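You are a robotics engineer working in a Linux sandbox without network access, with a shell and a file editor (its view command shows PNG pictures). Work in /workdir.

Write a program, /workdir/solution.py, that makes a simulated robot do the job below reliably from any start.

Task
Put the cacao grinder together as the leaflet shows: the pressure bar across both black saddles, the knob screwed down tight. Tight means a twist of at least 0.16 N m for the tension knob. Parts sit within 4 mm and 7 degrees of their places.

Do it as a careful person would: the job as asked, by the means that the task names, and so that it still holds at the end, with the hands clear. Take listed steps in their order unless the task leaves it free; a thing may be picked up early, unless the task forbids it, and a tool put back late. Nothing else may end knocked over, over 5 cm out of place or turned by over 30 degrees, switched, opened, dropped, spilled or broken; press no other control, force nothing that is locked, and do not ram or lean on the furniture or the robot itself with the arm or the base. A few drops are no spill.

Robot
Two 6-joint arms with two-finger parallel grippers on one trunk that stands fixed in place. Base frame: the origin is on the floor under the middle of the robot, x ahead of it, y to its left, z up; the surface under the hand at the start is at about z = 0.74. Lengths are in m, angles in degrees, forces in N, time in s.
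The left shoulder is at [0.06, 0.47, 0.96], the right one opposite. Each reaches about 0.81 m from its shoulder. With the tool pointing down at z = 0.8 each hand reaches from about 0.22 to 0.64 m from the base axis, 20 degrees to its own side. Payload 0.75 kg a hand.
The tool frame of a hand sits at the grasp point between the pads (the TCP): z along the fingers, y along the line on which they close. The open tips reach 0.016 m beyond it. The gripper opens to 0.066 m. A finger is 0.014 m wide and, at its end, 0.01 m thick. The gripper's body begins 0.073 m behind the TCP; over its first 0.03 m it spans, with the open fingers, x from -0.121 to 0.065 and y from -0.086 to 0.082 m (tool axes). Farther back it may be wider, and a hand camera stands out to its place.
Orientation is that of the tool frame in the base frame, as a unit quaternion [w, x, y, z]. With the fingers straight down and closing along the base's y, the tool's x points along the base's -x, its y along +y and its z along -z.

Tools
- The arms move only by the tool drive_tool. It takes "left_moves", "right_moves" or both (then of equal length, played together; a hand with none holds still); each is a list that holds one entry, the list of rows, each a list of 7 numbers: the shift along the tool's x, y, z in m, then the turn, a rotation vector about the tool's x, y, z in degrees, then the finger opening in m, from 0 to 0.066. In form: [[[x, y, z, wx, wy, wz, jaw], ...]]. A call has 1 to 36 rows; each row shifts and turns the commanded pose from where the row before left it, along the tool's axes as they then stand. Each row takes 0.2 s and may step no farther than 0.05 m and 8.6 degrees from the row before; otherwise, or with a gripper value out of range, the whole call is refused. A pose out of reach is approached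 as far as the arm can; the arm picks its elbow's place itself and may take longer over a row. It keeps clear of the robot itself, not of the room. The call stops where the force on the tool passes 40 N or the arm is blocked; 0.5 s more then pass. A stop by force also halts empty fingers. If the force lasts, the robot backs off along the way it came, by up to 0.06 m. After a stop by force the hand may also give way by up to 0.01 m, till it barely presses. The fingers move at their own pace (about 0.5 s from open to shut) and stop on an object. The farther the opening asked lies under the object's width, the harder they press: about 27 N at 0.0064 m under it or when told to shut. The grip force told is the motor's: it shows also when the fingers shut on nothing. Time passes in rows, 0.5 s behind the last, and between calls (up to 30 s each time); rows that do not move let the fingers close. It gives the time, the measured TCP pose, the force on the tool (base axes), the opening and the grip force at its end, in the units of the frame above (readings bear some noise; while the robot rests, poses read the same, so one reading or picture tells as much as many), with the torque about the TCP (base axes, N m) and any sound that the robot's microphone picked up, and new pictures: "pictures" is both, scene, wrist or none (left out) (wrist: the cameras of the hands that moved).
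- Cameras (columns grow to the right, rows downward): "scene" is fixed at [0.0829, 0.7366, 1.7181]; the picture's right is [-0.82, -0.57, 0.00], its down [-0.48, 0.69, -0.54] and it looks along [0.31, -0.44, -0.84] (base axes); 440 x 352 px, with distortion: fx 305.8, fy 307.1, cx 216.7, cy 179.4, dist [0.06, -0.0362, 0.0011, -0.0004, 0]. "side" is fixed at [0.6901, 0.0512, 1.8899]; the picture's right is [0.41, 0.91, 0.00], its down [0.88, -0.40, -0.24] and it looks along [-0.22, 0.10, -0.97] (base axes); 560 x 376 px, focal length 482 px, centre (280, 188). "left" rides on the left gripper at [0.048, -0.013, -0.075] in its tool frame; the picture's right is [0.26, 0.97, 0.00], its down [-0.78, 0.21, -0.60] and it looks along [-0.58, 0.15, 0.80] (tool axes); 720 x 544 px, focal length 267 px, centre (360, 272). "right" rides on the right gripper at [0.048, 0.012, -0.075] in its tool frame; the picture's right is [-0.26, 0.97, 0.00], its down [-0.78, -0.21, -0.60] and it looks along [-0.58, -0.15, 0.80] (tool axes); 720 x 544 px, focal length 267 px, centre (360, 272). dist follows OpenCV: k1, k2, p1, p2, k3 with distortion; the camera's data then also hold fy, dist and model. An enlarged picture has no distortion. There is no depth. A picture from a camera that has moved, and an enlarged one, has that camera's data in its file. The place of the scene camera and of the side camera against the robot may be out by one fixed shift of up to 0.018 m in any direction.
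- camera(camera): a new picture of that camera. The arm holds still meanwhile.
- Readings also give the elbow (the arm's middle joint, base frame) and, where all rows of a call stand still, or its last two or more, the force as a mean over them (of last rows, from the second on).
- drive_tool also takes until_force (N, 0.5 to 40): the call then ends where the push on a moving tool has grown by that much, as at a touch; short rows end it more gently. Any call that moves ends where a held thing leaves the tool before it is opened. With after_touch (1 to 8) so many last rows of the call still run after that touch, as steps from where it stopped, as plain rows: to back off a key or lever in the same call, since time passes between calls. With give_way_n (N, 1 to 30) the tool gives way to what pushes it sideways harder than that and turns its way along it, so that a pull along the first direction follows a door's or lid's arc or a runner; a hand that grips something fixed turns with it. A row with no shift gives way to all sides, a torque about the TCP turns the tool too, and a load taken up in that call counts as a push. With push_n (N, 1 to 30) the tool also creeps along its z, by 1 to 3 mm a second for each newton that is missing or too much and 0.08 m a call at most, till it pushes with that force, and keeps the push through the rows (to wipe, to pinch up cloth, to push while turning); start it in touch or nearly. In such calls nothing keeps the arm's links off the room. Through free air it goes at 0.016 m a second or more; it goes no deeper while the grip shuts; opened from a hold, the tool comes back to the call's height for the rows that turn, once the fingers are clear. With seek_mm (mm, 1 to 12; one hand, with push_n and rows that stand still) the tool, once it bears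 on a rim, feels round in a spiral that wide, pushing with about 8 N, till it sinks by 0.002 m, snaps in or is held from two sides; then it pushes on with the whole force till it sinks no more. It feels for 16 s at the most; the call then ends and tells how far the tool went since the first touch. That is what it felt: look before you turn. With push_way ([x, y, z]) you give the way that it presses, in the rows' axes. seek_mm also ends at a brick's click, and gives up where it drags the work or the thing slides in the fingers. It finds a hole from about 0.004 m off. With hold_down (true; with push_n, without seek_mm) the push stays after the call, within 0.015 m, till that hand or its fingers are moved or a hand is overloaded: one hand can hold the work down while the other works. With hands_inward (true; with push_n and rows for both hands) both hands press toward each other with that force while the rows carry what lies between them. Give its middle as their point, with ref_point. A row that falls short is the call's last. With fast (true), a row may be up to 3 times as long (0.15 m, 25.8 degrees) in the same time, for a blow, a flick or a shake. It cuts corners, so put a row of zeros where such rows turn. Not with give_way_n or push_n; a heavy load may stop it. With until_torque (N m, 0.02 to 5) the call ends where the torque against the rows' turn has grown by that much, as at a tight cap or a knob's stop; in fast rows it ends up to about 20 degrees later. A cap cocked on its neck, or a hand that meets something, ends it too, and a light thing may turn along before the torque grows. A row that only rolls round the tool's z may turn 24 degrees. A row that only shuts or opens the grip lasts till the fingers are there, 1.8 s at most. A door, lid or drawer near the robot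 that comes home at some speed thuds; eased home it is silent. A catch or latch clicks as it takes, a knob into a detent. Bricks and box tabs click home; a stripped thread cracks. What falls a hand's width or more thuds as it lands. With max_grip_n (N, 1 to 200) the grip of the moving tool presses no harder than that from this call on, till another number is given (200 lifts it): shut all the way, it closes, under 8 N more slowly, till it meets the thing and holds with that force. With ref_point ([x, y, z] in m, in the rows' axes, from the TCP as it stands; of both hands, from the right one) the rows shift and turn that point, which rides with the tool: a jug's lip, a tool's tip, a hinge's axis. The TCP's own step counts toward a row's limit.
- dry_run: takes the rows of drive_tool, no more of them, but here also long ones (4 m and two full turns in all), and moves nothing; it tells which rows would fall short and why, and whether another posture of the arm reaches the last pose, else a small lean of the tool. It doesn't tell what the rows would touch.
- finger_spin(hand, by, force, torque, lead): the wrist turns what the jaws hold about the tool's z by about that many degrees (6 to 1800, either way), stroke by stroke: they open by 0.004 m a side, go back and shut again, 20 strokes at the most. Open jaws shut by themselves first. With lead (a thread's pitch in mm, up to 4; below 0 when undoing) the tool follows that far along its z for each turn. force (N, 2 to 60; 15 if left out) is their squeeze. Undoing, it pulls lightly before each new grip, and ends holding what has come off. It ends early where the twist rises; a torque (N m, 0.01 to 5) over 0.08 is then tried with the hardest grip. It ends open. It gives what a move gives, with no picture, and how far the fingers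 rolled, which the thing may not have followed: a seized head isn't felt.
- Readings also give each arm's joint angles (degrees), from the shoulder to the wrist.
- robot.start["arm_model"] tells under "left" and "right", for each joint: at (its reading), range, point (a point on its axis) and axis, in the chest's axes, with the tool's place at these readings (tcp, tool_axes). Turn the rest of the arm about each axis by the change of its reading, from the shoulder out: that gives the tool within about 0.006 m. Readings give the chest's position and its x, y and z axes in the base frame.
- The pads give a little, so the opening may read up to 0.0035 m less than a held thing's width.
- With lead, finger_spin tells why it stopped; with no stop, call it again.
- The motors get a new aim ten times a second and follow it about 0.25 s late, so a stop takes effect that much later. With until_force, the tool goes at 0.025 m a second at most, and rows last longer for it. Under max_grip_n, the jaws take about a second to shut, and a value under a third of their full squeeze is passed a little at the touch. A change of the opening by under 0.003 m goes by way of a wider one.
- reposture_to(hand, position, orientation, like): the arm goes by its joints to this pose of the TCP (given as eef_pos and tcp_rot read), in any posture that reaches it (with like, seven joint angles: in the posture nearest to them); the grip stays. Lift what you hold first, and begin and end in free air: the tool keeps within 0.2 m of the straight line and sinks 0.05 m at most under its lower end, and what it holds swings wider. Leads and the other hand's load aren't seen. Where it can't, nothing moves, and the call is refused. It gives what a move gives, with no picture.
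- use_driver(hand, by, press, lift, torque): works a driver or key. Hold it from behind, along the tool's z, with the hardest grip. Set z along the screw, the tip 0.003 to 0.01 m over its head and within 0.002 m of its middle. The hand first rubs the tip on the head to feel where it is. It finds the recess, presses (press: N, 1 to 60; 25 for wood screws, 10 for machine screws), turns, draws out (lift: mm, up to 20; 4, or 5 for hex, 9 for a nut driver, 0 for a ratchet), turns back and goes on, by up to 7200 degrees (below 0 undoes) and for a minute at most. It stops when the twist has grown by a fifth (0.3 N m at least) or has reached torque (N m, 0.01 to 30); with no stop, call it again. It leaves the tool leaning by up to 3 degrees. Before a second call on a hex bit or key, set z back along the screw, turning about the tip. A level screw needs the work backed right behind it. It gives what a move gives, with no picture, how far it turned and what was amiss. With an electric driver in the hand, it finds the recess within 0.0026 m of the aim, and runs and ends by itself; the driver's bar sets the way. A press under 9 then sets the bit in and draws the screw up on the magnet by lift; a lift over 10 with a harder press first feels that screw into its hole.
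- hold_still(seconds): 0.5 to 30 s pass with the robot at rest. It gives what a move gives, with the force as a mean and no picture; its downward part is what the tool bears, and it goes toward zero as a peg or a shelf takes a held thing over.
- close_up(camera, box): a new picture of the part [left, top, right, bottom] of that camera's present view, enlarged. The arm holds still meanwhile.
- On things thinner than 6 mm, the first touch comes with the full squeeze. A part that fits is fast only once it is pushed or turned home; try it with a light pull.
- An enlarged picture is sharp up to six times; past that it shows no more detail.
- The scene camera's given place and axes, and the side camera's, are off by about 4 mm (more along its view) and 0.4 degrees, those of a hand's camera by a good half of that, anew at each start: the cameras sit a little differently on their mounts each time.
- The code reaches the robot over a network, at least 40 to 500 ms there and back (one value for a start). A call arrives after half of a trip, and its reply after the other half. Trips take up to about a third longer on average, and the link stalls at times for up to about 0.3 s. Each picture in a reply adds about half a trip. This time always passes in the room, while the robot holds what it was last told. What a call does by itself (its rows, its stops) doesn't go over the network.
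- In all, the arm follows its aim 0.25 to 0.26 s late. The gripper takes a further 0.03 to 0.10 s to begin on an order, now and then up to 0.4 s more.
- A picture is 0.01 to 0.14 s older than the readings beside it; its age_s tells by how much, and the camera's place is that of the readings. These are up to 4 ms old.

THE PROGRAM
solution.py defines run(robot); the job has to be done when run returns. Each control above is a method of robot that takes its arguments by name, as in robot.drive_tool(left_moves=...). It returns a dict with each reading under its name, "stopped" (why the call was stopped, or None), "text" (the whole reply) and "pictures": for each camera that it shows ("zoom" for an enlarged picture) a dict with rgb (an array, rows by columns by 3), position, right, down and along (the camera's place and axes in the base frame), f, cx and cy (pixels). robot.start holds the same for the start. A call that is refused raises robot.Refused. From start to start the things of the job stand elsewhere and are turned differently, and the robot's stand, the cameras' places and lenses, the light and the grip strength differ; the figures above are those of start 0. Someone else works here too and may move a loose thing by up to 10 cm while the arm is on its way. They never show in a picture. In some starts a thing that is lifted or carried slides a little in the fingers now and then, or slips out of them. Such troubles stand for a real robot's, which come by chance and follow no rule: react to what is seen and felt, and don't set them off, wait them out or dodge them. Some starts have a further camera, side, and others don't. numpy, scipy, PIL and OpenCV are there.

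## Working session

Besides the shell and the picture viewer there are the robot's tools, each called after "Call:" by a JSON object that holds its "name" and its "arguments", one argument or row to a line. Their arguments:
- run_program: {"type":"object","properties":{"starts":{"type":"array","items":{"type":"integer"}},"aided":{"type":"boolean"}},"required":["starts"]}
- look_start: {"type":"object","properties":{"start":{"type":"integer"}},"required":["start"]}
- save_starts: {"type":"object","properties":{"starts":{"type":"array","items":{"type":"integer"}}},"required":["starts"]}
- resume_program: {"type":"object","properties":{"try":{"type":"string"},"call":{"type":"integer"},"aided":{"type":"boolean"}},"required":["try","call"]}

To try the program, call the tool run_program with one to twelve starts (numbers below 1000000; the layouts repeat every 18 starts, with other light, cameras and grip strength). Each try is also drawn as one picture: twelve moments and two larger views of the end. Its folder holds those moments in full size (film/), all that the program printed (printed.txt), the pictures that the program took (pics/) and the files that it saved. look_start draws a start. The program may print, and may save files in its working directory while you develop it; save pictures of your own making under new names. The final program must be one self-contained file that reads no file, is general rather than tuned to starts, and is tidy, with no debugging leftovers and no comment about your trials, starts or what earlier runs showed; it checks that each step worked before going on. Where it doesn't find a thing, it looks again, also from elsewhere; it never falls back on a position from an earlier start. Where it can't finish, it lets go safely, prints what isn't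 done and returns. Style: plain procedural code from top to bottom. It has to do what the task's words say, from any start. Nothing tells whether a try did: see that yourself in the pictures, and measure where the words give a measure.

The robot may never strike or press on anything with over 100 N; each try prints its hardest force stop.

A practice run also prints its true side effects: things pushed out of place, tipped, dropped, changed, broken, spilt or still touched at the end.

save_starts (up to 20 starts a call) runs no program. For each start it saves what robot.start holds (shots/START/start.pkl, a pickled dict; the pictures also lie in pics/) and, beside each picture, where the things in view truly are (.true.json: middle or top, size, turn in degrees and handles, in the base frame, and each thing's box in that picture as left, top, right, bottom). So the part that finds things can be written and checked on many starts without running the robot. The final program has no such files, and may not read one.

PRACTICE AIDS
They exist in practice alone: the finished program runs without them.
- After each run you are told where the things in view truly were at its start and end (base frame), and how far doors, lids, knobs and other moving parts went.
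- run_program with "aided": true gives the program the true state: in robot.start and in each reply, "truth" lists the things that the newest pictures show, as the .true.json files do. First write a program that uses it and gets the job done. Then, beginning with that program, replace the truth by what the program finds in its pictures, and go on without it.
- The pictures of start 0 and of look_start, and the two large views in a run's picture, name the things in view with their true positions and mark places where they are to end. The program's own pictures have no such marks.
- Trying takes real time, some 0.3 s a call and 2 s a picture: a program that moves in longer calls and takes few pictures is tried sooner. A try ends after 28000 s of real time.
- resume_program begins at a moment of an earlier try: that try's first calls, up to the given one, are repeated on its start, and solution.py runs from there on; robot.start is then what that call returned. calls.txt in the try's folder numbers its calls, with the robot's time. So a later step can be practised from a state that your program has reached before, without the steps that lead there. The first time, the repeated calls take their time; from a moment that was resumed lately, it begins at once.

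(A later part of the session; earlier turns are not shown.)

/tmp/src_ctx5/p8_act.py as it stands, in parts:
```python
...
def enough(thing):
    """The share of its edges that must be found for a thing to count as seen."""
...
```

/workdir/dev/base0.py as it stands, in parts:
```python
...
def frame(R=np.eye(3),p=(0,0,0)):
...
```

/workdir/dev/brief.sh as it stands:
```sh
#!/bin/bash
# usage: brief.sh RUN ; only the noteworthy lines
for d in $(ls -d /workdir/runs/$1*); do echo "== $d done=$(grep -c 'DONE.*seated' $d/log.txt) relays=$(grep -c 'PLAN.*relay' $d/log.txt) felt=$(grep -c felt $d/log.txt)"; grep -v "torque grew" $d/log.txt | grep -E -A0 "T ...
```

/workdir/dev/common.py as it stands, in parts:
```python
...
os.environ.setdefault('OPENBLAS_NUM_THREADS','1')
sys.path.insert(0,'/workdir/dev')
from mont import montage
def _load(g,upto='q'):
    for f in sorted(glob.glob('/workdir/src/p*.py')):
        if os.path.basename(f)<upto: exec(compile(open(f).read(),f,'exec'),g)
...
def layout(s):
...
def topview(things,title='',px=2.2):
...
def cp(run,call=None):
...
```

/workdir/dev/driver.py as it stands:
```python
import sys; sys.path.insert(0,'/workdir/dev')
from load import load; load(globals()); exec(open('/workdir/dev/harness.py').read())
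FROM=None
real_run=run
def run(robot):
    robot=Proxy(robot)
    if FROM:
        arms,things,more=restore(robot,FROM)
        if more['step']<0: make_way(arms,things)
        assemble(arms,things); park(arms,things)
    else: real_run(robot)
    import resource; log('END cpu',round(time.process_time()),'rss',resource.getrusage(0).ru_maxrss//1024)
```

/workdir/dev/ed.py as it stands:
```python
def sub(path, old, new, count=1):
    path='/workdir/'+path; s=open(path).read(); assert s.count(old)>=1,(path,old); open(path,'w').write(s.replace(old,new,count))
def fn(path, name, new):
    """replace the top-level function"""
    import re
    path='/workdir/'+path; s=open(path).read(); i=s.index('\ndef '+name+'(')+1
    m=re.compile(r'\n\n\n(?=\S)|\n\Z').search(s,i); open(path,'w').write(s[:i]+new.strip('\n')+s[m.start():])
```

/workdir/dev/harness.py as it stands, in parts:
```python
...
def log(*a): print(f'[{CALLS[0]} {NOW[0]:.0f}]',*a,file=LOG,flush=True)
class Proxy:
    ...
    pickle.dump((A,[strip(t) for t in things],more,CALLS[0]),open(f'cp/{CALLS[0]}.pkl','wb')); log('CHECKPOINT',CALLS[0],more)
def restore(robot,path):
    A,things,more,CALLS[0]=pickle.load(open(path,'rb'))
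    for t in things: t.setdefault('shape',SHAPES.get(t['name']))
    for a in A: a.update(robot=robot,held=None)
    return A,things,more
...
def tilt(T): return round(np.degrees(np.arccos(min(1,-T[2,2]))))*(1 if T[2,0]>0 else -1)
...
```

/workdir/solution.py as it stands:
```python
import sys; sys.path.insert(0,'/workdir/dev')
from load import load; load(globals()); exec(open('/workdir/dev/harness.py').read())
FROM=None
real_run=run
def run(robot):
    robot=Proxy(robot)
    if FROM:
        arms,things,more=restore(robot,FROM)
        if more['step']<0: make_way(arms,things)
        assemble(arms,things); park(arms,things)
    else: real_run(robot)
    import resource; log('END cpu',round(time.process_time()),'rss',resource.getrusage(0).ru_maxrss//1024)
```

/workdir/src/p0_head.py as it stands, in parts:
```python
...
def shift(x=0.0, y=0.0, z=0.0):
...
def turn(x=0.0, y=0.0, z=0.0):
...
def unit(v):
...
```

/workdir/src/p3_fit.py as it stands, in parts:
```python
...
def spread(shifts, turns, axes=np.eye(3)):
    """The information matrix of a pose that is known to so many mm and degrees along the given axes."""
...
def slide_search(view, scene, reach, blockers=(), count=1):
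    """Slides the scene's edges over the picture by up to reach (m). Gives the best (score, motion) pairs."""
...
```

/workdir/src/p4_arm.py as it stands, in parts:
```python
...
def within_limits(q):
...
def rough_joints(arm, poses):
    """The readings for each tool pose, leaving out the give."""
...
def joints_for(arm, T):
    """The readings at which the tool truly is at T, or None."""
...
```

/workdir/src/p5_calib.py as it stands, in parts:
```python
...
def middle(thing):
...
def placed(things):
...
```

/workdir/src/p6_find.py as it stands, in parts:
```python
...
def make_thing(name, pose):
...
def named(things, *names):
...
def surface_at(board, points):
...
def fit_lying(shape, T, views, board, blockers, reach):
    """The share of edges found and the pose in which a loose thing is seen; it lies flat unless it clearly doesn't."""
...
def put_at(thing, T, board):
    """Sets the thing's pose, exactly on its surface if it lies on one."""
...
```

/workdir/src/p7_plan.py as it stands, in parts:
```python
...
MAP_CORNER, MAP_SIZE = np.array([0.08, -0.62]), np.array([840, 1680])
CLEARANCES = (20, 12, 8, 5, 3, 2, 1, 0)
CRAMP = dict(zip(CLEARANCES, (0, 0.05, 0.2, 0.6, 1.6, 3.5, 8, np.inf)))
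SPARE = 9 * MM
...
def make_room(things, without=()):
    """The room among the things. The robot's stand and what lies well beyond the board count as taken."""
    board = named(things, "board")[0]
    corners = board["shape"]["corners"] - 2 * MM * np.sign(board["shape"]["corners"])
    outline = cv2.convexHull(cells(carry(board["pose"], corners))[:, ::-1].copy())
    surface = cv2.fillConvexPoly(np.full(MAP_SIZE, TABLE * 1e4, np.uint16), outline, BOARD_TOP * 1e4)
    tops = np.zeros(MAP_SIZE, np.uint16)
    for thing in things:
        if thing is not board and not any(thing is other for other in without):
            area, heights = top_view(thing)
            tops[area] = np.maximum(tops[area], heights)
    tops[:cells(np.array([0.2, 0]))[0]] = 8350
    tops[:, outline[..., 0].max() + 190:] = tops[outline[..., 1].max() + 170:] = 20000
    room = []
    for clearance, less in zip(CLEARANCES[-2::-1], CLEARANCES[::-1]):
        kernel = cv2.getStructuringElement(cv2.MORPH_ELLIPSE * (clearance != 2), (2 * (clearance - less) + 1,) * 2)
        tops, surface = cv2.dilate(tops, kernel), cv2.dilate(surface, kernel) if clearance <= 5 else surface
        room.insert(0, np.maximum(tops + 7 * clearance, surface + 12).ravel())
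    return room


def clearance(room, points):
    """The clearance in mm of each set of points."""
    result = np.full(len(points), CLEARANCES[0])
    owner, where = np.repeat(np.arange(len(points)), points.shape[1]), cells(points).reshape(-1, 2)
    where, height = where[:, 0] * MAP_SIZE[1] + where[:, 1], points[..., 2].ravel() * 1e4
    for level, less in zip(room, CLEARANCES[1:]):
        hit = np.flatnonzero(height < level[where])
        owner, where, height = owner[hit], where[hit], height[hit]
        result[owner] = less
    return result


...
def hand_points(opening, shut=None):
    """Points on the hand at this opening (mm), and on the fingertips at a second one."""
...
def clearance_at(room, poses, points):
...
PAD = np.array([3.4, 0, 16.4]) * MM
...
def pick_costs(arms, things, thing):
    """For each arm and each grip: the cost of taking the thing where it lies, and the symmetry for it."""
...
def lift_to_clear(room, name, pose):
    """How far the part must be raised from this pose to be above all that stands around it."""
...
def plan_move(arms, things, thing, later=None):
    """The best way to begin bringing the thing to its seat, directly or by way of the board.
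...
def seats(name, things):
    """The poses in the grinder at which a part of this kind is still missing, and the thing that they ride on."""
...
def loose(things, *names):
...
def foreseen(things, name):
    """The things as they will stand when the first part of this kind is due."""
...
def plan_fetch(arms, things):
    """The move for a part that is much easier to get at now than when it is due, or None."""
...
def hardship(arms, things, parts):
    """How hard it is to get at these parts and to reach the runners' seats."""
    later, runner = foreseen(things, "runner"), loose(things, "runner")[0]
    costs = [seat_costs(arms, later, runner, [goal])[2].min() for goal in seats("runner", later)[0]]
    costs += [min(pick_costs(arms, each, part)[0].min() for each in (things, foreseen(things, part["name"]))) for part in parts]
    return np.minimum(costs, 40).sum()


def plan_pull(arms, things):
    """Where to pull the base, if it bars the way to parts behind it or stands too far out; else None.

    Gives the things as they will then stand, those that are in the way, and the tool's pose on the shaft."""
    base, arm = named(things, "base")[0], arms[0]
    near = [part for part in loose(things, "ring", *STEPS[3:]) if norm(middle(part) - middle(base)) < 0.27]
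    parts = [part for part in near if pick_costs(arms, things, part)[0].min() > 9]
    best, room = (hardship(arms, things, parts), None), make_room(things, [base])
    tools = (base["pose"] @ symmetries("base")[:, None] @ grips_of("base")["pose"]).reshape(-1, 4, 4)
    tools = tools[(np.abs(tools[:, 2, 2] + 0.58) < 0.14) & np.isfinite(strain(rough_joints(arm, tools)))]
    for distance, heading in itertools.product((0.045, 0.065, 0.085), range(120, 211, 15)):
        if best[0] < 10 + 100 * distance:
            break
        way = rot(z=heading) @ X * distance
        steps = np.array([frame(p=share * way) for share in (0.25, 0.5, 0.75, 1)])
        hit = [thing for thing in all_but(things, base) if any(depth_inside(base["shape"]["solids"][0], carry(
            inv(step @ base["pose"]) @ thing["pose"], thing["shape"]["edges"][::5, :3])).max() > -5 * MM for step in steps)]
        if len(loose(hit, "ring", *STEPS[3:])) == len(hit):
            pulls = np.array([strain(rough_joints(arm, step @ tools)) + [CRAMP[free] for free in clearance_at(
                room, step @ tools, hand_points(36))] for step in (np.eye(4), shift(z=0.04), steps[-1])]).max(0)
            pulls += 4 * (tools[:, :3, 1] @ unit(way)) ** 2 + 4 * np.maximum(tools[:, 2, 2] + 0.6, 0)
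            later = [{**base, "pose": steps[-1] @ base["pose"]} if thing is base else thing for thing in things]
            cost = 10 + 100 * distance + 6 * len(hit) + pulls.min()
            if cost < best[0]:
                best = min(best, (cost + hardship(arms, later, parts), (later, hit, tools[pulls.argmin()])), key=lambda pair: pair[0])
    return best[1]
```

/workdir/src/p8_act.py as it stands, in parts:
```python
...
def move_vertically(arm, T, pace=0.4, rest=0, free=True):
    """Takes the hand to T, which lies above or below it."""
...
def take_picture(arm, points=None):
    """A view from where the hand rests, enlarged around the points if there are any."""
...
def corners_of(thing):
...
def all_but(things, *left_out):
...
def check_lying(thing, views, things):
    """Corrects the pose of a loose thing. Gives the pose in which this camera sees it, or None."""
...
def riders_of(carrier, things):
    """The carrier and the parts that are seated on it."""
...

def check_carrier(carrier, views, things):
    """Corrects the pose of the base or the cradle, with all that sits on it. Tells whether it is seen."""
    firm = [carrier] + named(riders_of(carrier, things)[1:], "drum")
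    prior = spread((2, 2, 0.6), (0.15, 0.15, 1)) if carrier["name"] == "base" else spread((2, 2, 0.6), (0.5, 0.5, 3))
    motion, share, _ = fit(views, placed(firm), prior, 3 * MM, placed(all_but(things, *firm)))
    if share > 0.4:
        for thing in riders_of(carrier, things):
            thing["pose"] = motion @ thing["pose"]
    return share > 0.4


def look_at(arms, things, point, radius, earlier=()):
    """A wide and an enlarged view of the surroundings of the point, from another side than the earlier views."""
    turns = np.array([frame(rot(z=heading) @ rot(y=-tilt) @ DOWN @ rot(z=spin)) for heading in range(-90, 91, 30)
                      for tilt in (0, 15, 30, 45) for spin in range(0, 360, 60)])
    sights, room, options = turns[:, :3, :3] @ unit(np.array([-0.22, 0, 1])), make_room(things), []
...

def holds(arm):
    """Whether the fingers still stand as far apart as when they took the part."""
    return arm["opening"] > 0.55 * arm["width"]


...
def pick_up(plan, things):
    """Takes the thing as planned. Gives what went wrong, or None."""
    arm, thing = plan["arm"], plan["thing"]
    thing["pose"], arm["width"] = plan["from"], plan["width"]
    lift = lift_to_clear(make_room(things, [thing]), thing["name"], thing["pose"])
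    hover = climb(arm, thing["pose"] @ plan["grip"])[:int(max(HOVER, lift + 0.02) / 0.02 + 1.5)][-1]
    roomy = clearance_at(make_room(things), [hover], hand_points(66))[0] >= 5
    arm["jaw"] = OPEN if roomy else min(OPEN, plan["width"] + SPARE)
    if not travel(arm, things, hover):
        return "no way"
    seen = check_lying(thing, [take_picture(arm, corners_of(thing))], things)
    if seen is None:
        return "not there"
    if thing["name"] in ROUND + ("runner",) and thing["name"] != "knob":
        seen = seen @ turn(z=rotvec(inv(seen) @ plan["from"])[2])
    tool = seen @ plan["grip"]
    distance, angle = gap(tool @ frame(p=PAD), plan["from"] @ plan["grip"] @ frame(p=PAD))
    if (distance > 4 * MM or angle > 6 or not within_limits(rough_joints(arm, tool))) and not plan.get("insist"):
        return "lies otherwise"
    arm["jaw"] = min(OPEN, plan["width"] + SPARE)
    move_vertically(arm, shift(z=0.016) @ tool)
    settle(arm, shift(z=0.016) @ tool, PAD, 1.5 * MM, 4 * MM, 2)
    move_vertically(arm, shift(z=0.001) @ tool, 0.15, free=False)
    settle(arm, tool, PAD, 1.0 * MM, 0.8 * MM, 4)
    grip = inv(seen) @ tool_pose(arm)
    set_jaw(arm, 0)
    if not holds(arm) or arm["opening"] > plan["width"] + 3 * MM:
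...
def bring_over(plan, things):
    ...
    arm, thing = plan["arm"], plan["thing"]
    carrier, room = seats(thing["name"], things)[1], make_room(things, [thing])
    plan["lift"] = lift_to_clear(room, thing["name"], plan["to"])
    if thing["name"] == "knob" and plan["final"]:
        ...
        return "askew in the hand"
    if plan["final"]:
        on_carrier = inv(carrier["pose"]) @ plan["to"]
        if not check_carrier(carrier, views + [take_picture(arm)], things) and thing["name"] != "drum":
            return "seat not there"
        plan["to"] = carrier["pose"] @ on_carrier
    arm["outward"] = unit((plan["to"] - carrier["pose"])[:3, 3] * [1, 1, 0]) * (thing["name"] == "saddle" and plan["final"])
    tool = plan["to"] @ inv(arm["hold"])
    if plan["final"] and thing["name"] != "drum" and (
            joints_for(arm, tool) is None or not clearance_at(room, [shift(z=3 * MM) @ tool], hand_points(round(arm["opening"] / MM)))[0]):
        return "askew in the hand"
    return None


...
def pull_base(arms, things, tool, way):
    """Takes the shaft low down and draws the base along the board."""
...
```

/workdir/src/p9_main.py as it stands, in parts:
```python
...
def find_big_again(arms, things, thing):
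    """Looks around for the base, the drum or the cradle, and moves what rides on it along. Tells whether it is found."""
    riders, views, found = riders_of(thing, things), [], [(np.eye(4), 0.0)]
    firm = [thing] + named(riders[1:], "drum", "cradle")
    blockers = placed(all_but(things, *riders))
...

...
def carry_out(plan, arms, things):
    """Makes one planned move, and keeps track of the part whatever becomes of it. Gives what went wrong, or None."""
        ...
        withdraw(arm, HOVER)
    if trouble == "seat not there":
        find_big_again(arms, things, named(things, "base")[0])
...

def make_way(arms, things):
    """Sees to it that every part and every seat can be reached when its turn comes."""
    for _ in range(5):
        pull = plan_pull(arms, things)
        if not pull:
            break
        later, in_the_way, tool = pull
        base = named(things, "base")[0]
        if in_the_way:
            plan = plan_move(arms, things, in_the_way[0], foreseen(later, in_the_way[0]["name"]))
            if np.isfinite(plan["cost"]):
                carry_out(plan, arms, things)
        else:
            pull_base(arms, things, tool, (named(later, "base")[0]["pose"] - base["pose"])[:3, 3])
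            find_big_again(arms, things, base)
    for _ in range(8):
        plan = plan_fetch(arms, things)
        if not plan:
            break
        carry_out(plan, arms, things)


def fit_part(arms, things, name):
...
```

```bash
cd /workdir/dev; cp -r ../src ../bak/src_ctx8; cat > /tmp/e1.py <<'E'
import sys; sys.path.insert(0,'/workdir/dev')
from ed import *
# graze level
sub('src/p7_plan.py','''CLEARANCES = (20, 12, 8, 5, 3, 2, 1, 0)
CRAMP = dict(zip(CLEARANCES, (0, 0.05, 0.2, 0.6, 1.6, 3.5, 8, np.inf)))''','''CLEARANCES = (20, 12, 8, 5, 3, 2, 1, 0, -1)
CRAMP = dict(zip(CLEARANCES, (0, 0.05, 0.2, 0.6, 1.6, 3.5, 8, 18, np.inf)))''')
sub('src/p7_plan.py','''    room = []
    for clearance, less in zip(CLEARANCES[-2::-1], CLEARANCES[::-1]):''','''    room = [np.maximum(tops, cv2.erode(surface, np.ones((3, 3))) + 5).ravel()]
    for clearance, less in zip(CLEARANCES[-3::-1], CLEARANCES[-2::-1]):''')
sub('src/p7_plan.py','''"""The clearance in mm of each set of points."""''','''"""The clearance in mm of each set of points: 0 if they graze something, -1 if they lie inside it."""''')
sub('src/p7_plan.py','''    later, runner = foreseen(things, "runner"), loose(things, "runner")[0]''','''    later, runner = foreseen(things, "runner"), make_thing("runner", np.eye(4))''')
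sub('src/p7_plan.py','''    """Where to pull the base, if it bars the way to parts behind it or stands too far out; else None.

    Gives the things as they will then stand, those that are in the way, and the tool's pose on the shaft."""''','''    """Where to pull the base, if it bars the way to parts behind it or stands too far out.

    Gives the things as they will then stand, those that are in the way, and the tool's pose on the shaft or None."""''')
sub('src/p7_plan.py','(hardship(arms, things, parts), None), make_room','(hardship(arms, things, parts), (things, [], None)), make_room')
fn('src/p8_act.py','check_carrier','''
def check_carrier(carrier, views, things):
    """Corrects the pose of the base or the cradle, with all that sits on it. Tells whether it is seen."""
    firm = [carrier] + named(riders_of(carrier, things)[1:], "drum")
    scene, blockers, starts = placed(firm), placed(all_but(things, *firm)), [np.eye(4)]
    prior = spread((2, 2, 0.6), (0.15, 0.15, 1)) if carrier["name"] == "base" else spread((2, 2, 0.6), (0.5, 0.5, 3))
    for yaw in (0,) if carrier["name"] == "base" else (0, 4, -4):
        turned = carrier["pose"] @ turn(z=yaw) @ inv(carrier["pose"])
        starts += [slide @ turned for _, slide in slide_search(views[0], [(shape, turned @ T) for shape, T in scene], 8 * MM, blockers)]
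    motion, share, _ = max((fit(views, scene, prior, 3 * MM, blockers, start) for start in starts), key=lambda found: found[1])
    if share > 0.4:
        for thing in riders_of(carrier, things):
            thing["pose"] = motion @ thing["pose"]
    return share > 0.4
''')
sub('src/p8_act.py','''def holds(arm):''','''def locate(arm, thing, things):
    """The pose in which the hand's camera sees the loose thing, or None. A runner may have rolled on a little."""
    seen = check_lying(thing, [take_picture(arm, corners_of(thing))], things)
    if seen is None and thing["name"] == "runner":
        way, board = np.cross(thing["pose"][:3, 2], UP), named(things, "board")[0]
        views = [take_picture(arm, np.vstack([corners_of(thing) + 0.06 * way, corners_of(thing) - 0.06 * way]))]
        share, T = max((fit_lying(thing["shape"], frame(p=rolled * way) @ thing["pose"], views, board,
                                  placed(all_but(things, thing)), 4 * MM) for rolled in np.arange(-0.06, 0.061, 0.008)),
                       key=lambda found: found[0])
        if share > enough(thing) + 0.08:
            put_at(thing, T, board)
            seen = check_lying(thing, [take_picture(arm, corners_of(thing))], things)
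    return seen


def holds(arm):''')
sub('src/p8_act.py','''    lift = lift_to_clear(make_room(things, [thing]), thing["name"], thing["pose"])
    hover =''','''    room = make_room(things, [thing])
    lift = lift_to_clear(room, thing["name"], thing["pose"])
    hover =''')
sub('src/p8_act.py','''    seen = check_lying(thing, [take_picture(arm, corners_of(thing))], things)
    if seen is None:
        return "not there"''','''    seen = locate(arm, thing, things)
    if seen is None:
        return "not there"''')
sub('src/p8_act.py','''    tool = seen @ plan["grip"]
    distance, angle = gap(tool @ frame(p=PAD), plan["from"] @ plan["grip"] @ frame(p=PAD))
    if (distance > 4 * MM or angle > 6 or not within_limits(rough_joints(arm, tool))) and not plan.get("insist"):
        return "lies otherwise"
    arm["jaw"] = min(OPEN, plan["width"] + SPARE)
''','''    tool, planned = seen @ plan["grip"], plan["from"] @ plan["grip"]
    arm["jaw"] = min(OPEN, plan["width"] + SPARE)
    distance, angle = gap(tool @ frame(p=PAD), planned @ frame(p=PAD))
    tight = clearance_at(room, [thing["pose"] @ inv(seen) @ tool], hand_points(round(arm["jaw"] / MM)))[0] < 3
    if (angle > 6 or distance > (4 * MM if tight or thing["name"] == "drum" else 0.07)) and not plan.get("insist"):
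        return "lies otherwise"
    if not within_limits(rough_joints(arm, tool)):
        return "lies otherwise"
    if distance > 4 * MM:
        hover = frame(p=(tool - planned)[:3, 3]) @ hover
        move_vertically(arm, hover)
''')
sub('src/p8_act.py','''    carrier, room = seats(thing["name"], things)[1], make_room(things, [thing])
''','''    room, arm["outward"] = make_room(things, [thing]), np.zeros(3)
''')
sub('src/p8_act.py','''    if plan["final"]:
        on_carrier = inv(carrier["pose"]) @ plan["to"]
        if not check_carrier(carrier, views + [take_picture(arm)], things) and thing["name"] != "drum":
            return "seat not there"
        plan["to"] = carrier["pose"] @ on_carrier
    arm["outward"] = unit((plan["to"] - carrier["pose"])[:3, 3] * [1, 1, 0]) * (thing["name"] == "saddle" and plan["final"])
    tool = plan["to"] @ inv(arm["hold"])
    if plan["final"] and thing["name"] != "drum" and (
            joints_for(arm, tool) is None or not clearance_at(room, [shift(z=3 * MM) @ tool], hand_points(round(arm["opening"] / MM)))[0]):
        return "askew in the hand"
    return None''','''    if not plan["final"] or thing["name"] == "drum":
        return None
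    carrier = seats(thing["name"], things)[1]
    on_carrier = inv(carrier["pose"]) @ plan["to"]
    if not check_carrier(carrier, views + [take_picture(arm)], things):
        return "seat not there"
    plan["to"] = carrier["pose"] @ on_carrier
    if thing["name"] == "saddle":
        arm["outward"] = unit((plan["to"] - carrier["pose"])[:3, 3] * [1, 1, 0])
    tool, points = plan["to"] @ inv(arm["hold"]), hand_points(round(arm["opening"] / MM))
    if joints_for(arm, tool) is None or clearance_at(make_room(things, [thing]), [shift(z=3 * MM) @ tool], points)[0] < 0:
        return "askew in the hand"
    return None''')
sub('src/p9_main.py','''    firm = [thing] + named(riders[1:], "drum", "cradle")''','''    firm = [thing] + named(riders[1:], "drum")''')
fn('src/p9_main.py','make_way','''
def make_way(arms, things):
    """Sees to it that every part and every seat can be reached when its turn comes."""
    base, board = named(things, "base")[0], named(things, "board")[0]
    for _ in range(8):
        later, in_the_way, tool = plan_pull(arms, things)
        may_roll_off = [runner for runner in loose(things, "runner") if surface_at(board, middle(runner)) == TABLE]
        plans = (plan_move(arms, things, part, foreseen(later, part["name"])) for part in may_roll_off + in_the_way)
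        plan = next((plan for plan in plans if np.isfinite(plan["cost"])), None)
        if plan:
            carry_out(plan, arms, things)
        elif tool is not None and not in_the_way:
            pull_base(arms, things, tool, (named(later, "base")[0]["pose"] - base["pose"])[:3, 3])
            find_big_again(arms, things, base)
        else:
            break
    for _ in range(8):
        plan = plan_fetch(arms, things)
        if not plan:
            break
        carry_out(plan, arms, things)
''')
E
python /tmp/e1.py; cat g1.py
```

```text
from common import *
def tilt(T): return round(np.degrees(np.arccos(min(1,-T[2,2]))))*(1 if T[2,0]>0 else -1)
def show(p): return f"{p['arm']['hand'][0]}{p['cost']:.0f} {tilt(p['from']@p['grip'])}/{tilt(p['to']@p['grip'])}"
def lay(p,b):
    x=p['thing']; x['pose']=shift(z=-p['drop'])@p['to']
    if not p['final']:
        sh=x['shape']; N=ConvexHull(sh['corners']).equations[:,:3]@x['pose'][:3,:3].T
        if x['name'] in('seat','ring','spring'): N=np.array([x['pose'][:3,2],-x['pose'][:3,2]])
        x['pose']=resting(sh,swing(N[N[:,2].argmin()],-UP)@x['pose'][:3,:3],middle(x),BOARD_TOP)
for s in map(int,sys.argv[1:]):
    arms,things=layout(s); t0=time.time(); L=[]; b=named(things,'board')[0]; base=named(things,'base')[0]
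    r=plan_pull(arms,things)
    if r:
        later,hit,tool=r; L.append(f"PULL {((named(later,'base')[0]['pose']-base['pose'])[:2,3]*1000).round()} {tilt(tool)} q{rough_joints(arms[0],tool).round()}")
        for x in hit:
            p=plan_move(arms,things,x,foreseen(later,x['name'])); L.append('CLEAR '+x['name']+' '+show(p)); lay(p,b)
        base['pose']=named(later,'base')[0]['pose']
    t1=time.time()-t0
    for k in range(5):
        p=plan_fetch(arms,things)
        if not p: break
        L.append('FETCH '+p['thing']['name']+' '+show(p)); lay(p,b)
    t2=time.time()-t0
    for name in STEPS:
        for k in range(5):
            p=min((plan_move(arms,things,x) for x in loose(things,name)),key=lambda p:p['cost'])
            x=p['thing']
            if not np.isfinite(p['cost']): L.append(f'{name} FAIL@{(middle(x)*1000).round()}'); x['pose']=seats(name,things)[0][0]; break
            if p['cost']>4 or k: L.append(f"{name[:3] if k==0 else '>'} {show(p)}")
            lay(p,b)
            if p['final']: break
        x['seated']=True
    print(s,f'{t1:.0f}/{t2:.0f}/{time.time()-t0:.0f}s',' '.join(L),flush=True)
```

```bash
cd /workdir/dev; cat > /tmp/e2.py <<'E'
import sys; sys.path.insert(0,'/workdir/dev')
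from ed import *
sub('src/p8_act.py','[thing["pose"] @ inv(seen) @ tool]','[thing["pose"] @ plan["grip"]]')
sub('src/p9_main.py','''    if trouble == "seat not there":''','''    if trouble in ("seat not there", "stuck"):''')
sub('dev/g1.py','    if r:\n','    if r[2] is not None:\n')
sub('dev/g1.py','arms,things=layout(s);',"arms,things=layout(s) if s<100 else cp(f'036_start{s-100}');")
E
python /tmp/e2.py; (python g1.py 101 14 3 &  python g1.py 10 16 107; wait); python - <<'E'
import sys; sys.path.insert(0,'/workdir/dev')
from common import *
a,t=layout(14); cv2.imwrite('/tmp/a.png',topview(t,'14',px=1.3))
E
```

```text
10 39/50/93s PULL [-65.   0.] 45 q[ 50.  38.  89. -61.  37. -83.] FETCH seat l12 -38/-38 sad r10 -53/38 > l1 7/7 scr r8 3/3 > l3 -41/45 bar l5 -38/-38 sea l7 -23/-23
101 50/58/105s PULL [-65.   0.] -52 q[ 45.  34. 101. -90.  36. 112.] FETCH seat l30 -38/-38 cra r9 -30/-30 > l4 -45/-45 scr r9 -17/-4 > l3 -41/45 scr r18 -45/41 > r8 3/3 > l3 -41/45
14 33/48/77s PULL [-65.   0.] -53 q[  30.   30.  109. -107.   26.  127.] FETCH ring l10 -38/-38 dru l5 45/45 sad l5 45/45 sad r6 -3/15 > l1 0/0 scraper FAIL@[654. -66. 759.] scraper FAIL@[ 648. -153.  759.]
16 32/50/96s PULL [-22.  39.] 45 q[12. 35. 97. 64. 38. 73.] FETCH scraper l30 -52/34 run l7 38/-30 sad r7 -38/-38 > l1 0/0 sad r9 36/30 > l1 0/0 scr r8 -3/-3 > l3 -41/45
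107 26/32/87s PULL [-63.  17.] 45 q[  29.   39.   85.  -55.   24. -102.] CLEAR saddle l6 0/0 run l10 35/-30 > l4 10/7 scr r8 3/3 > l3 41/-45 scr r15 25/28 > l3 -41/45
3 62/69/128s PULL [-39. -22.] 45 q[ 54.  39.  87. -54.  64. -68.] CLEAR ring l6 0/0 run l6 -30/38 > l0 -6/0 sad r8 38/38 > l1 0/0 scr r19 52/-35 > l5 -50/38 bar r14 30/30 > l2 8/8 sea l5 -45/-45 sea l14 33/67
```

View /tmp/a.png

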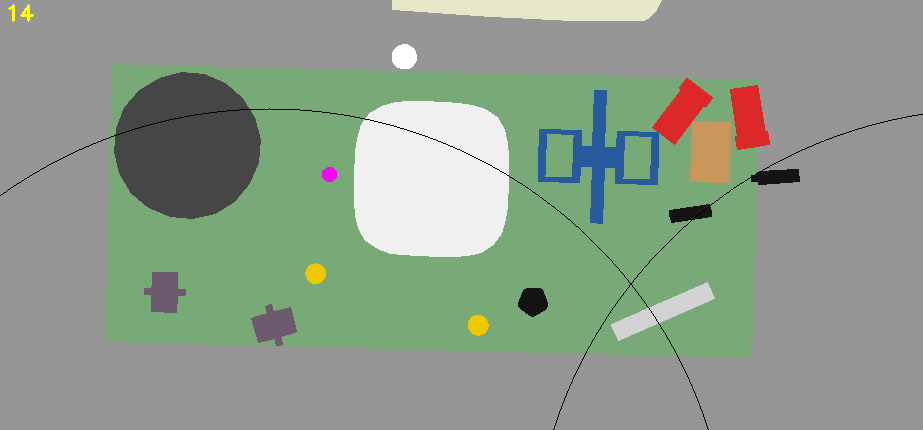

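```bash
cd /workdir/dev; cat > k4.py <<'E'
from common import *
for s in map(int,sys.argv[1:]):
    arms,things=layout(s); h=named(things,'holder')[0]; out=[]
    for p in loose(things,*STEPS[3:]):
        if norm(middle(p)-middle(h))<0.2:
            later=foreseen(things,p['name']); c=pick_costs(arms,later,p)[0].min()
            if c>7:
                c0=pick_costs(arms,[t for t in later if t is not h],p)[0].min()
                c1=[pick_costs(arms,[{**h,'pose':frame(p=rot(z=a)@X*0.04)@h['pose']} if t is h else t for t in later],p)[0].min() for a in (135,180,225)] if c0<c-2 else []
                out.append(f"{p['name']} {(middle(p)[:2]*1000).round()} {c:.0f} without {c0:.0f} shifted {np.round(c1)}")
    print(s,(middle(h)[:2]*1000).round(),out,flush=True)
E
(python k4.py 0 1 2 3 4 5 6 7 8 & python k4.py 9 10 11 12 13 14 15 16 17; wait)
```

```text
9 [ 561. -182.] []
10 [ 565. -248.] []
0 [560. -38.] []
1 [ 558. -199.] []
11 [ 533. -271.] ['scraper [ 598. -283.] 7 without 0 shifted [0. 1. 5.]']
2 [ 567. -147.] []
12 [556. -57.] []
3 [ 510. -210.] []
13 [512. -98.] []
4 [ 557. -131.] []
14 [ 602. -104.] ['scraper [654. -66.] inf without inf shifted []', 'scraper [ 648. -153.] inf without 1 shifted [ 1.  7. 11.]']
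15 [ 556. -150.] []
5 [ 572. -148.] []
16 [ 612. -101.] []
17 [ 561. -200.] []
6 [569. -66.] ['scraper [ 685. -115.] 9 without 9 shifted []']
7 [ 618. -109.] []
8 [538. -38.] ['scraper [625. -60.] 16 without 16 shifted []']
```

```bash
cd /workdir; cat > dev/build.py <<'E'
"""build.py [dev]: writes /workdir/solution.py from src (with the logging harness appended for dev)."""
import sys,glob
s=''.join(open(f).read() for f in sorted(glob.glob('/workdir/src/p*.py')))
if sys.argv[1:]==['dev']:
    h=open('/workdir/dev/harness.py').read(); i,j=h.index('def restore('),h.index('def tilt(')
    s+='\n\n'+h[:i]+h[j:]+'''
real_run=run
def run(robot):
    real_run(Proxy(robot))
    import resource; log('END cpu',round(time.process_time()),'rss',resource.getrusage(0).ru_maxrss//1024)
'''
open('/workdir/solution.py','w').write(s); compile(s,'solution.py','exec'); print(len(s.split('\n')),'lines')
E
cat src/p0_head.py | head -30; python dev/build.py dev; df -h /workdir | tail -1; du -sh runs
```

```text
"""Puts the cacao grinder together, steering by the hand cameras and shape models of the parts."""
import functools
import itertools

import cv2
import numpy as np
from scipy.spatial import ConvexHull
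from scipy.spatial.transform import Rotation

cv2.setNumThreads(1)
MM = 0.001
UP = np.array([0.0, 0.0, 1.0])
inv = np.linalg.inv
norm = np.linalg.norm


# ---------------------------------------------------------------- poses

def rot(x=0.0, y=0.0, z=0.0):
    """Rotation matrix of a rotation vector in degrees."""
    return cv2.Rodrigues(np.radians([x, y, z]))[0]


def rotvec(R):
    return Rotation.from_matrix(R[:3, :3]).as_rotvec(degrees=True)


def frame(R=None, p=(0, 0, 0)):
    T = np.eye(4)
    if R is not None:
2618 lines
/dev/vda        252G  4.4G   77G   6% /
2.9G	runs
```

Call:
{"name": "run_program", "arguments": {
  "starts": [2,3,7,10,1],
  "aided": true
}}

```text
start 2: the program ran to its end; ended at 1263 s after 623 calls; force stops 0; side effects: none; picture: runs/037_start2/film.png
truly, at the start (base frame, m): grinder base middle [0.515, 0.215, 0.858], turned -90.0 degrees; grinder drum middle [0.577, 0.451, 0.79], turned 99.0 degrees; thrust ring middle [0.413, 0.427, 0.758], turned 177.0 degrees; runner cradle middle [0.551, 0.0, 0.783], turned -90.0 degrees; stone runner middle [0.367, 0.607, 0.78], turned -154.0 degrees; runner saddle middle [0.301, 0.027, 0.766], turned 177.0 degrees; drum scraper middle [0.44, -0.189, 0.759], turned -129.0 degrees; spring seat middle [0.399, 0.378, 0.758], turned 81.0 degrees; stone runner middle [0.318, 0.418, 0.78], turned -22.0 degrees; runner saddle middle [0.632, -0.209, 0.766], turned 146.0 degrees; drum scraper middle [0.466, -0.107, 0.759], turned -36.0 degrees; spring seat middle [0.384, 0.245, 0.758], turned 42.0 degrees; pressure bar middle [0.36, -0.074, 0.759], turned -115.0 degrees; pressure spring middle [0.442, 0.482, 0.764], turned 35.0 degrees; tension knob middle [0.395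, 0.033, 0.766], turned -110.0 degrees; scraper holder middle [0.561, -0.145, 0.774], turned -90.0 degrees
truly, at the end (base frame, m): grinder base middle [0.515, 0.215, 0.858], turned -90.0 degrees; grinder drum middle [0.516, 0.214, 0.864], turned 23.0 degrees; thrust ring middle [0.517, 0.215, 0.882], turned 57.0 degrees; runner cradle middle [0.516, 0.215, 0.874], turned -91.0 degrees; stone runner middle [0.516, 0.267, 0.866], turned 89.0 degrees; runner saddle middle [0.515, 0.164, 0.889], turned 89.0 degrees; drum scraper middle [0.453, 0.216, 0.881], turned -1.0 degrees; spring seat middle [0.516, 0.215, 0.922], turned -68.0 degrees; stone runner middle [0.515, 0.165, 0.866], turned 89.0 degrees; runner saddle middle [0.516, 0.267, 0.889], turned -91.0 degrees; drum scraper middle [0.578, 0.214, 0.881], turned -1.0 degrees; spring seat middle [0.516, 0.215, 0.95], turned 74.0 degrees; pressure bar middle [0.516, 0.215, 0.913], turned -90.0 degrees; pressure spring middle [0.517, 0.215, 0.936], turned 150.0 degrees; tension knob middle [0.516, 0.215, 0.967], turned 15.0 degrees; runner rest middle [0.36, 0.515, 0.759], turned -90.0 degrees
The grinder is put together and its knob is tight.

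start 3: the program ran to its end; ended at 1559 s after 777 calls; force stops 0; side effects: none; picture: runs/037_start3/film.png
truly, at the start (base frame, m): grinder base middle [0.462, 0.16, 0.858], turned -90.0 degrees; grinder drum middle [0.483, 0.395, 0.79], turned -90.0 degrees; thrust ring middle [0.327, 0.181, 0.758], turned 104.0 degrees; runner cradle middle [0.498, -0.055, 0.783], turned -90.0 degrees; stone runner middle [0.392, 0.552, 0.78], turned -6.0 degrees; runner saddle middle [0.385, -0.216, 0.773], turned 39.0 degrees; drum scraper middle [0.579, -0.222, 0.759], turned -27.0 degrees; spring seat middle [0.61, 0.184, 0.752], turned 122.0 degrees; stone runner middle [0.281, 0.324, 0.78], turned 160.0 degrees; runner saddle middle [0.622, -0.118, 0.759], turned 78.0 degrees; drum scraper middle [0.617, 0.044, 0.779], turned 57.0 degrees; spring seat middle [0.372, -0.148, 0.758], turned -39.0 degrees; pressure bar middle [0.296, 0.076, 0.759], turned 105.0 degrees; pressure spring middle [0.469, 0.516, 0.764], turned 144.0 degrees; tension knob middle [0.359, -0.03, 0.766], turned 63.0 degrees; green cutting board middle [0.423, 0.16, 0.747], turned -90.0 degrees
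truly, at the end (base frame, m): grinder base middle [0.434, 0.151, 0.858], turned -91.0 degrees; grinder drum middle [0.435, 0.151, 0.864], turned -80.0 degrees; thrust ring middle [0.435, 0.152, 0.882], turned -112.0 degrees; runner cradle middle [0.435, 0.151, 0.874], turned -90.0 degrees; stone runner middle [0.434, 0.203, 0.866], turned -90.0 degrees; runner saddle middle [0.434, 0.201, 0.889], turned -90.0 degrees; drum scraper middle [0.372, 0.151, 0.881], turned 179.0 degrees; spring seat middle [0.435, 0.151, 0.922], turned -43.0 degrees; stone runner middle [0.434, 0.099, 0.866], turned 90.0 degrees; runner saddle middle [0.435, 0.101, 0.889], turned 90.0 degrees; drum scraper middle [0.497, 0.151, 0.881], turned 1.0 degrees; spring seat middle [0.435, 0.151, 0.95], turned 57.0 degrees; pressure bar middle [0.435, 0.151, 0.913], turned -93.0 degrees; pressure spring middle [0.436, 0.152, 0.936], turned 174.0 degrees; tension knob middle [0.435, 0.151, 0.967], turned 66.0 degrees; runner rest middle [0.308, 0.46, 0.759], turned -90.0 degrees
The grinder is put together and its knob is tight.

start 7: the program ran to its end; ended at 2545 s after 996 calls; force stops 2, the hardest at 40 N; side effects: none; picture: runs/037_start7/film.png
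truly, at the start (base frame, m): grinder base middle [0.634, 0.232, 0.858], turned 3.0 degrees; grinder drum middle [0.603, 0.54, 0.79], turned -116.0 degrees; thrust ring middle [0.692, 0.375, 0.758], turned -135.0 degrees; runner cradle middle [0.607, 0.033, 0.783], turned -89.0 degrees; stone runner middle [0.447, 0.717, 0.765], turned -97.0 degrees; runner saddle middle [0.47, 0.264, 0.773], turned -25.0 degrees; drum scraper middle [0.576, -0.177, 0.757], turned -140.0 degrees; spring seat middle [0.362, 0.377, 0.758], turned 50.0 degrees; stone runner middle [0.435, 0.411, 0.78], turned 82.0 degrees; runner saddle middle [0.387, 0.119, 0.773], turned -7.0 degrees; drum scraper middle [0.453, -0.12, 0.759], turned 77.0 degrees; spring seat middle [0.346, 0.434, 0.758], turned 127.0 degrees; pressure bar middle [0.393, 0.232, 0.759], turned -70.0 degrees; pressure spring middle [0.629, 0.389, 0.764], turned 18.0 degrees; tension knob middle [0.368, -0.037, 0.766], turned 128.0 degrees; scraper holder middle [0.619, -0.112, 0.774], turned -89.0 degrees
truly, at the end (base frame, m): grinder base middle [0.575, 0.267, 0.858], turned 8.0 degrees; grinder drum middle [0.575, 0.267, 0.864], turned -99.0 degrees; thrust ring middle [0.574, 0.267, 0.882], turned -166.0 degrees; runner cradle middle [0.575, 0.267, 0.874], turned -170.0 degrees; stone runner middle [0.525, 0.258, 0.866], turned -170.0 degrees; runner saddle middle [0.626, 0.276, 0.889], turned -170.0 degrees; drum scraper middle [0.587, 0.206, 0.881], turned 100.0 degrees; spring seat middle [0.576, 0.267, 0.922], turned 104.0 degrees; stone runner middle [0.627, 0.276, 0.866], turned -171.0 degrees; runner saddle middle [0.526, 0.258, 0.889], turned 10.0 degrees; drum scraper middle [0.564, 0.328, 0.881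], turned 100.0 degrees; spring seat middle [0.576, 0.267, 0.95], turned -148.0 degrees; pressure bar middle [0.576, 0.267, 0.913], turned 9.0 degrees; pressure spring middle [0.574, 0.267, 0.936], turned 163.0 degrees; tension knob middle [0.575, 0.267, 0.967], turned 23.0 degrees; runner rest middle [0.408, 0.544, 0.759], turned -89.0 degrees
Interrupted: list index out of range
The grinder is put together and its knob is tight.

start 10: the program ran to its end; ended at 583 s after 242 calls; force stops 0; side effects: none; picture: runs/037_start10/film.png
truly, at the start (base frame, m): grinder base middle [0.512, 0.11, 0.858], turned -90.0 degrees; grinder drum middle [0.557, 0.406, 0.79], turned -139.0 degrees; thrust ring middle [0.425, -0.031, 0.758], turned 1.0 degrees; runner cradle middle [0.583, -0.109, 0.783], turned 5.0 degrees; stone runner middle [0.373, 0.273, 0.78], turned -85.0 degrees; runner saddle middle [0.314, -0.135, 0.773], turned -109.0 degrees; drum scraper middle [0.396, -0.277, 0.759], turned 134.0 degrees; spring seat middle [0.675, 0.14, 0.744], turned -19.0 degrees; stone runner middle [0.393, 0.614, 0.766], turned 73.0 degrees; runner saddle middle [0.46, -0.337, 0.748], turned 1.0 degrees; drum scraper middle [0.4, -0.089, 0.759], turned 58.0 degrees; spring seat middle [0.306, 0.132, 0.758], turned 146.0 degrees; pressure bar middle [0.358, -0.16, 0.759], turned -90.0 degrees; pressure spring middle [0.305, 0.476, 0.764], turned 115.0 degrees; tension knob middle [0.485, -0.236, 0.766], turned -94.0 degrees; runner rest middle [0.358, 0.41, 0.759], turned -90.0 degrees
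truly, at the end (base frame, m): grinder base middle [0.455, 0.126, 0.858], turned -87.0 degrees; grinder drum middle [0.456, 0.125, 0.864], turned 142.0 degrees; thrust ring middle [0.628, 0.001, 0.758], turned -50.0 degrees; runner cradle middle [0.583, -0.109, 0.783], turned 5.0 degrees; stone runner middle [0.373, 0.273, 0.78], turned -85.0 degrees; runner saddle middle [0.314, -0.135, 0.773], turned -109.0 degrees; drum scraper middle [0.396, -0.277, 0.759], turned 134.0 degrees; spring seat middle [0.432, 0.494, 0.758], turned -80.0 degrees; stone runner middle [0.432, 0.33, 0.78], turned -148.0 degrees; runner saddle middle [0.46, -0.337, 0.748], turned 1.0 degrees; drum scraper middle [0.4, -0.089, 0.759], turned 58.0 degrees; spring seat middle [0.306, 0.132, 0.758], turned 146.0 degrees; pressure bar middle [0.358, -0.16, 0.759], turned -90.0 degrees; pressure spring middle [0.305, 0.476, 0.764], turned 115.0 degrees; tension knob middle [0.485, -0.236, 0.766], turned -94.0 degrees; runner rest middle [0.358, 0.41, 0.759], turned -90.0 degrees
Not done: these parts are not fitted: ring, cradle, runner, runner, saddle, saddle, scraper, scraper, bar, seat, spring, seat, knob

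start 1: the program ran to its end; ended at 1060 s after 547 calls; force stops 0; side effects: none; picture: runs/037_start1/film.png
truly, at the start (base frame, m): grinder base middle [0.517, 0.167, 0.858], turned -91.0 degrees; grinder drum middle [0.541, 0.47, 0.79], turned -67.0 degrees; thrust ring middle [0.314, 0.154, 0.758], turned 177.0 degrees; runner cradle middle [0.547, -0.049, 0.783], turned -91.0 degrees; stone runner middle [0.341, 0.309, 0.78], turned 10.0 degrees; runner saddle middle [0.418, -0.021, 0.773], turned -91.0 degrees; drum scraper middle [0.526, -0.268, 0.754], turned 76.0 degrees; spring seat middle [0.652, 0.246, 0.758], turned -120.0 degrees; stone runner middle [0.313, 0.427, 0.78], turned 34.0 degrees; runner saddle middle [0.314, -0.117, 0.773], turned 79.0 degrees; drum scraper middle [0.668, -0.107, 0.779], turned -58.0 degrees; spring seat middle [0.674, 0.159, 0.744], turned -176.0 degrees; pressure bar middle [0.356, -0.1, 0.759], turned -91.0 degrees; pressure spring middle [0.311, 0.112, 0.764], turned 12.0 degrees; tension knob middle [0.312, 0.225, 0.766], turned 48.0 degrees; green cutting board middle [0.477, 0.168, 0.747], turned -91.0 degrees
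truly, at the end (base frame, m): grinder base middle [0.459, 0.181, 0.858], turned -85.0 degrees; grinder drum middle [0.46, 0.181, 0.864], turned -47.0 degrees; thrust ring middle [0.459, 0.181, 0.882], turned 122.0 degrees; runner cradle middle [0.459, 0.181, 0.874], turned 95.0 degrees; stone runner middle [0.464, 0.13, 0.866], turned 95.0 degrees; runner saddle middle [0.455, 0.233, 0.889], turned -85.0 degrees; drum scraper middle [0.397, 0.175, 0.881], turned 6.0 degrees; spring seat middle [0.459, 0.18, 0.922], turned -129.0 degrees; stone runner middle [0.454, 0.233, 0.866], turned -85.0 degrees; runner saddle middle [0.464, 0.131, 0.889], turned 95.0 degrees; drum scraper middle [0.521, 0.186, 0.881], turned -175.0 degrees; spring seat middle [0.674, 0.159, 0.744], turned -176.0 degrees; pressure bar middle [0.46, 0.181, 0.913], turned -84.0 degrees; pressure spring middle [0.459, 0.18, 0.936], turned 175.0 degrees; tension knob middle [0.312, 0.225, 0.766], turned 48.0 degrees; runner rest middle [0.369, 0.47, 0.759], turned -91.0 degrees
Not done: these parts are not fitted: seat, knob
```

```bash
cd /workdir; dev/brief.sh 037
```

```text
== /workdir/runs/037_start1 done=12 relays=3 felt=0
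[83 126] INSPECT [320. 224. 754.] ['knob'] -> [('knob', array([321., 223., 766.]), np.float64(0.7))]
[89 134] INSPECT [321. 425. 754.] ['runner'] -> [('runner', array([323., 425., 780.]), np.float64(0.62))]
[95 143] INSPECT [319. 153. 754.] ['ring'] -> [('ring', array([321., 152., 758.]), np.float64(0.81))]
[102 160] INSPECT [ 360. -103.  754.] ['bar'] -> [('bar', array([ 360., -102.,  759.]), np.float64(0.63))]
[102 160] PULL [-65.   0.   0.] -52
[117 228] BIG AGAIN base True [ 1.   0.2 -1.4] [0.1 0.1 5.9]
[196 398] DONE cradle   [507, -64, 783, 0, 30.0]
[348 673] DONE scraper   [463, -78, 759, 85, -120.0]
[397 772] DONE scraper   [358, 29, 759, 85, 121.0]
[469 904] TROUBLE seat missed  [633, 247, 758, 0, -101.0]
[534 1027] INSPECT [680. 153. 740.] ['seat'] -> [('seat', array([681., 152., 744.]), np.float64(0.66))]
[546 1053] GAVE UP seat
[547 1060] END cpu 363 rss 548
== /workdir/runs/037_start10 done=1 relays=2 felt=0
[84 149] INSPECT [430. -27. 754.] ['ring'] -> [('ring', array([430., -28., 758.]), np.float64(0.64))]
[91 166] INSPECT [ 319. -132.  754.] ['saddle'] -> [('saddle', array([ 320., -132.,  773.]), np.float64(0.76))]
[97 177] INSPECT [ 364. -158.  754.] ['bar'] -> [('bar', array([ 364., -157.,  759.]), np.float64(0.59))]
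[104 197] INSPECT [393. 618. 740.] ['runner'] -> [('runner', array([394., 618., 766.]), np.float64(0.41))]
[120 259] DONE runner   [432, 330, 780, 172, -148.0]
[120 259] PULL [-65.   0.   0.] 45
[141 334] BIG AGAIN base True [ 2.   0.4 -0.8] [-0.   0.1  2.9]
[161 383] DONE seat   [432, 494, 758, 0, -80.0]
[220 523] TROUBLE ring missed  [628, 1, 758, 0, -50.0]
[241 576] GAVE UP ring
[242 583] END cpu 313 rss 638
== /workdir/runs/037_start2 done=14 relays=3 felt=2
[83 128] INSPECT [375. 608. 754.] ['runner'] -> [('runner', array([376., 608., 780.]), np.float64(0.45))]
[109 208] STOPPED drive_tool stopped in row 2 (left hand): it sank and bears again, or is held from two sides; the commanded pose is now the measured 
[276 545] DONE saddle   [313, 150, 773, 0, -87.0]
[325 645] DONE scraper   [452, -57, 759, 85, -120.0]
[375 750] DONE scraper   [468, -58, 759, 85, -119.0]
[622 1257] SCREW None [ -0.2   1.1 201.3] [ -1.   -2.3 159.3]
[623 1263] END cpu 254 rss 575
== /workdir/runs/037_start3 done=13 relays=4 felt=5
[96 147] TROUBLE ring missed  [305, 232, 758, 0, 102.0]
[96 147] PULL [-38.97 -22.5    0.  ] 45
[118 226] BIG AGAIN base True [ 2.1  1.7 -0.9] [-0.   0.2 -1.3]
[139 278] DONE seat   [576, 549, 758, 0, 48.0]
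[170 356] TROUBLE drum slipped seated [435, 151, 864, 0, -80.0]
[276 573] STOPPED drive_tool stopped in row 2 (left hand): it sank and bears again, or is held from two sides; the commanded pose is now the measured 
[299 638] LAY DOWN
[314 670] BIG AGAIN base True [-0.2 -0.3 -0.5] [0.1 0.2 0.6]
[315 670] TROUBLE runner stuck  [576, 347, 779, 87, 83.0]
[325 692] TROUBLE runner not there  [576, 347, 779, 87, 83.0]
[344 727] DONE runner   [440, 367, 780, 82, 1.0]
[395 825] STOPPED drive_tool stopped in row 2 (right hand): it sank and bears again, or is held from two sides; the commanded pose is now the measured
[400 831] DONE saddle   [435, 97, 889, 3, -91.0]
[499 1023] DONE scraper   [427, -86, 774, 87, 151.0]
[562 1137] TROUBLE seat not there  [576, 549, 758, 0, 48.0]
[776 1553] SCREW None [  0.2   0.8 201.6] [  2.5   0.2 -77.1]
[777 1559] END cpu 347 rss 450
== /workdir/runs/037_start7 done=15 relays=4 felt=19
[83 161] INSPECT [444. 740. 740.] ['runner'] -> [('runner', array([447., 768., 766.]), np.float64(0.42))]
[102 233] DONE runner   [416, 28, 780, 128, -90.0]
[122 302] DONE saddle   [438, 643, 773, 0, 179.0]
[122 302] PULL [-56.29  32.5    0.  ] 52
[139 365] BIG AGAIN base True [ 1.2 -1.6 -0.9] [0.1 0.1 6. ]
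[169 459] STOPPED drive_tool stopped in row 2 (left hand): it sank and bears again, or is held from two sides; the commanded pose is now the measured 
[291 750] STOPPED drive_tool stopped in row 2 (left hand): it sank and bears again, or is held from two sides; the commanded pose is now the measured 
[295 755] EXCEPTION Traceback (most recent call last):
    r=real(p,arms,things); log('DONE' if r is None else 'TROUBLE',x['name'],r or '','seated' if x.get('seated') else '',true_near(x) or ''); return r
IndexError: list index out of range
[296 760] LAY DOWN
[330 869] LAY DOWN
[340 900] TROUBLE runner askew in the hand  [489, 45, 780, 8, -179.0]
[377 1005] LAY DOWN
[387 1030] TROUBLE runner askew in the hand  [561, 478, 780, 8, 0.0]
[405 1085] STOPPED drive_tool stopped in row 2 (left hand): it sank and bears again, or is held from two sides; the commanded pose is now the measured
[408 1092] STOPPED drive_tool stopped in row 2 (left hand): the force on the tool passed its limit at 40 N (the readings are from after the stop); the
[423 1131] STOPPED drive_tool stopped in row 2 (left hand): it sank and bears again, or is held from two sides; the commanded pose is now the measured
[437 1166] STOPPED drive_tool stopped in row 2 (left hand): the force on the tool passed its limit at 40 N (the readings are from after the stop); the
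[438 1167] LAY DOWN
[453 1197] BIG AGAIN base True [ 1.5 -3.2 -1.4] [ 0.   0.2 -0.4]
[454 1197] TROUBLE runner stuck  [560, 482, 780, 8, 0.0]
[473 1251] STOPPED drive_tool stopped in row 2 (left hand): it sank and bears again, or is held from two sides; the commanded pose is now the measured
[476 1271] STOPPED drive_tool stopped in row 2 (left hand): it sank and bears again, or is held from two sides; the commanded pose is now the measured
[505 1372] LAY DOWN
[519 1402] BIG AGAIN base True [0. 0. 0.] [-0.  -0.1 -0.8]
[526 1416] TROUBLE runner stuck  [436, 27, 780, 8, 179.0]
[540 1460] STOPPED drive_tool stopped in row 2 (left hand): it sank and bears again, or is held from two sides; the commanded pose is now the measured
[544 1463] LAY DOWN
[554 1493] TROUBLE runner askew in the hand  [415, 28, 780, 8, 0.0]
[576 1550] STOPPED drive_tool stopped in row 2 (left hand): it sank and bears again, or is held from two sides; the commanded pose is now the measured
[642 1717] DONE scraper   [449, -74, 759, 85, 180.0]
[691 1830] DONE scraper   [493, -43, 759, 85, -120.0]
[743 1954] STOPPED drive_tool stopped in row 2 (left hand): it sank and bears again, or is held from two sides; the commanded pose is now the measured
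[995 2538] SCREW None [  1.8  -0.7 202.3] [-2.4  0.  69. ]
[996 2544] END cpu 412 rss 566
```

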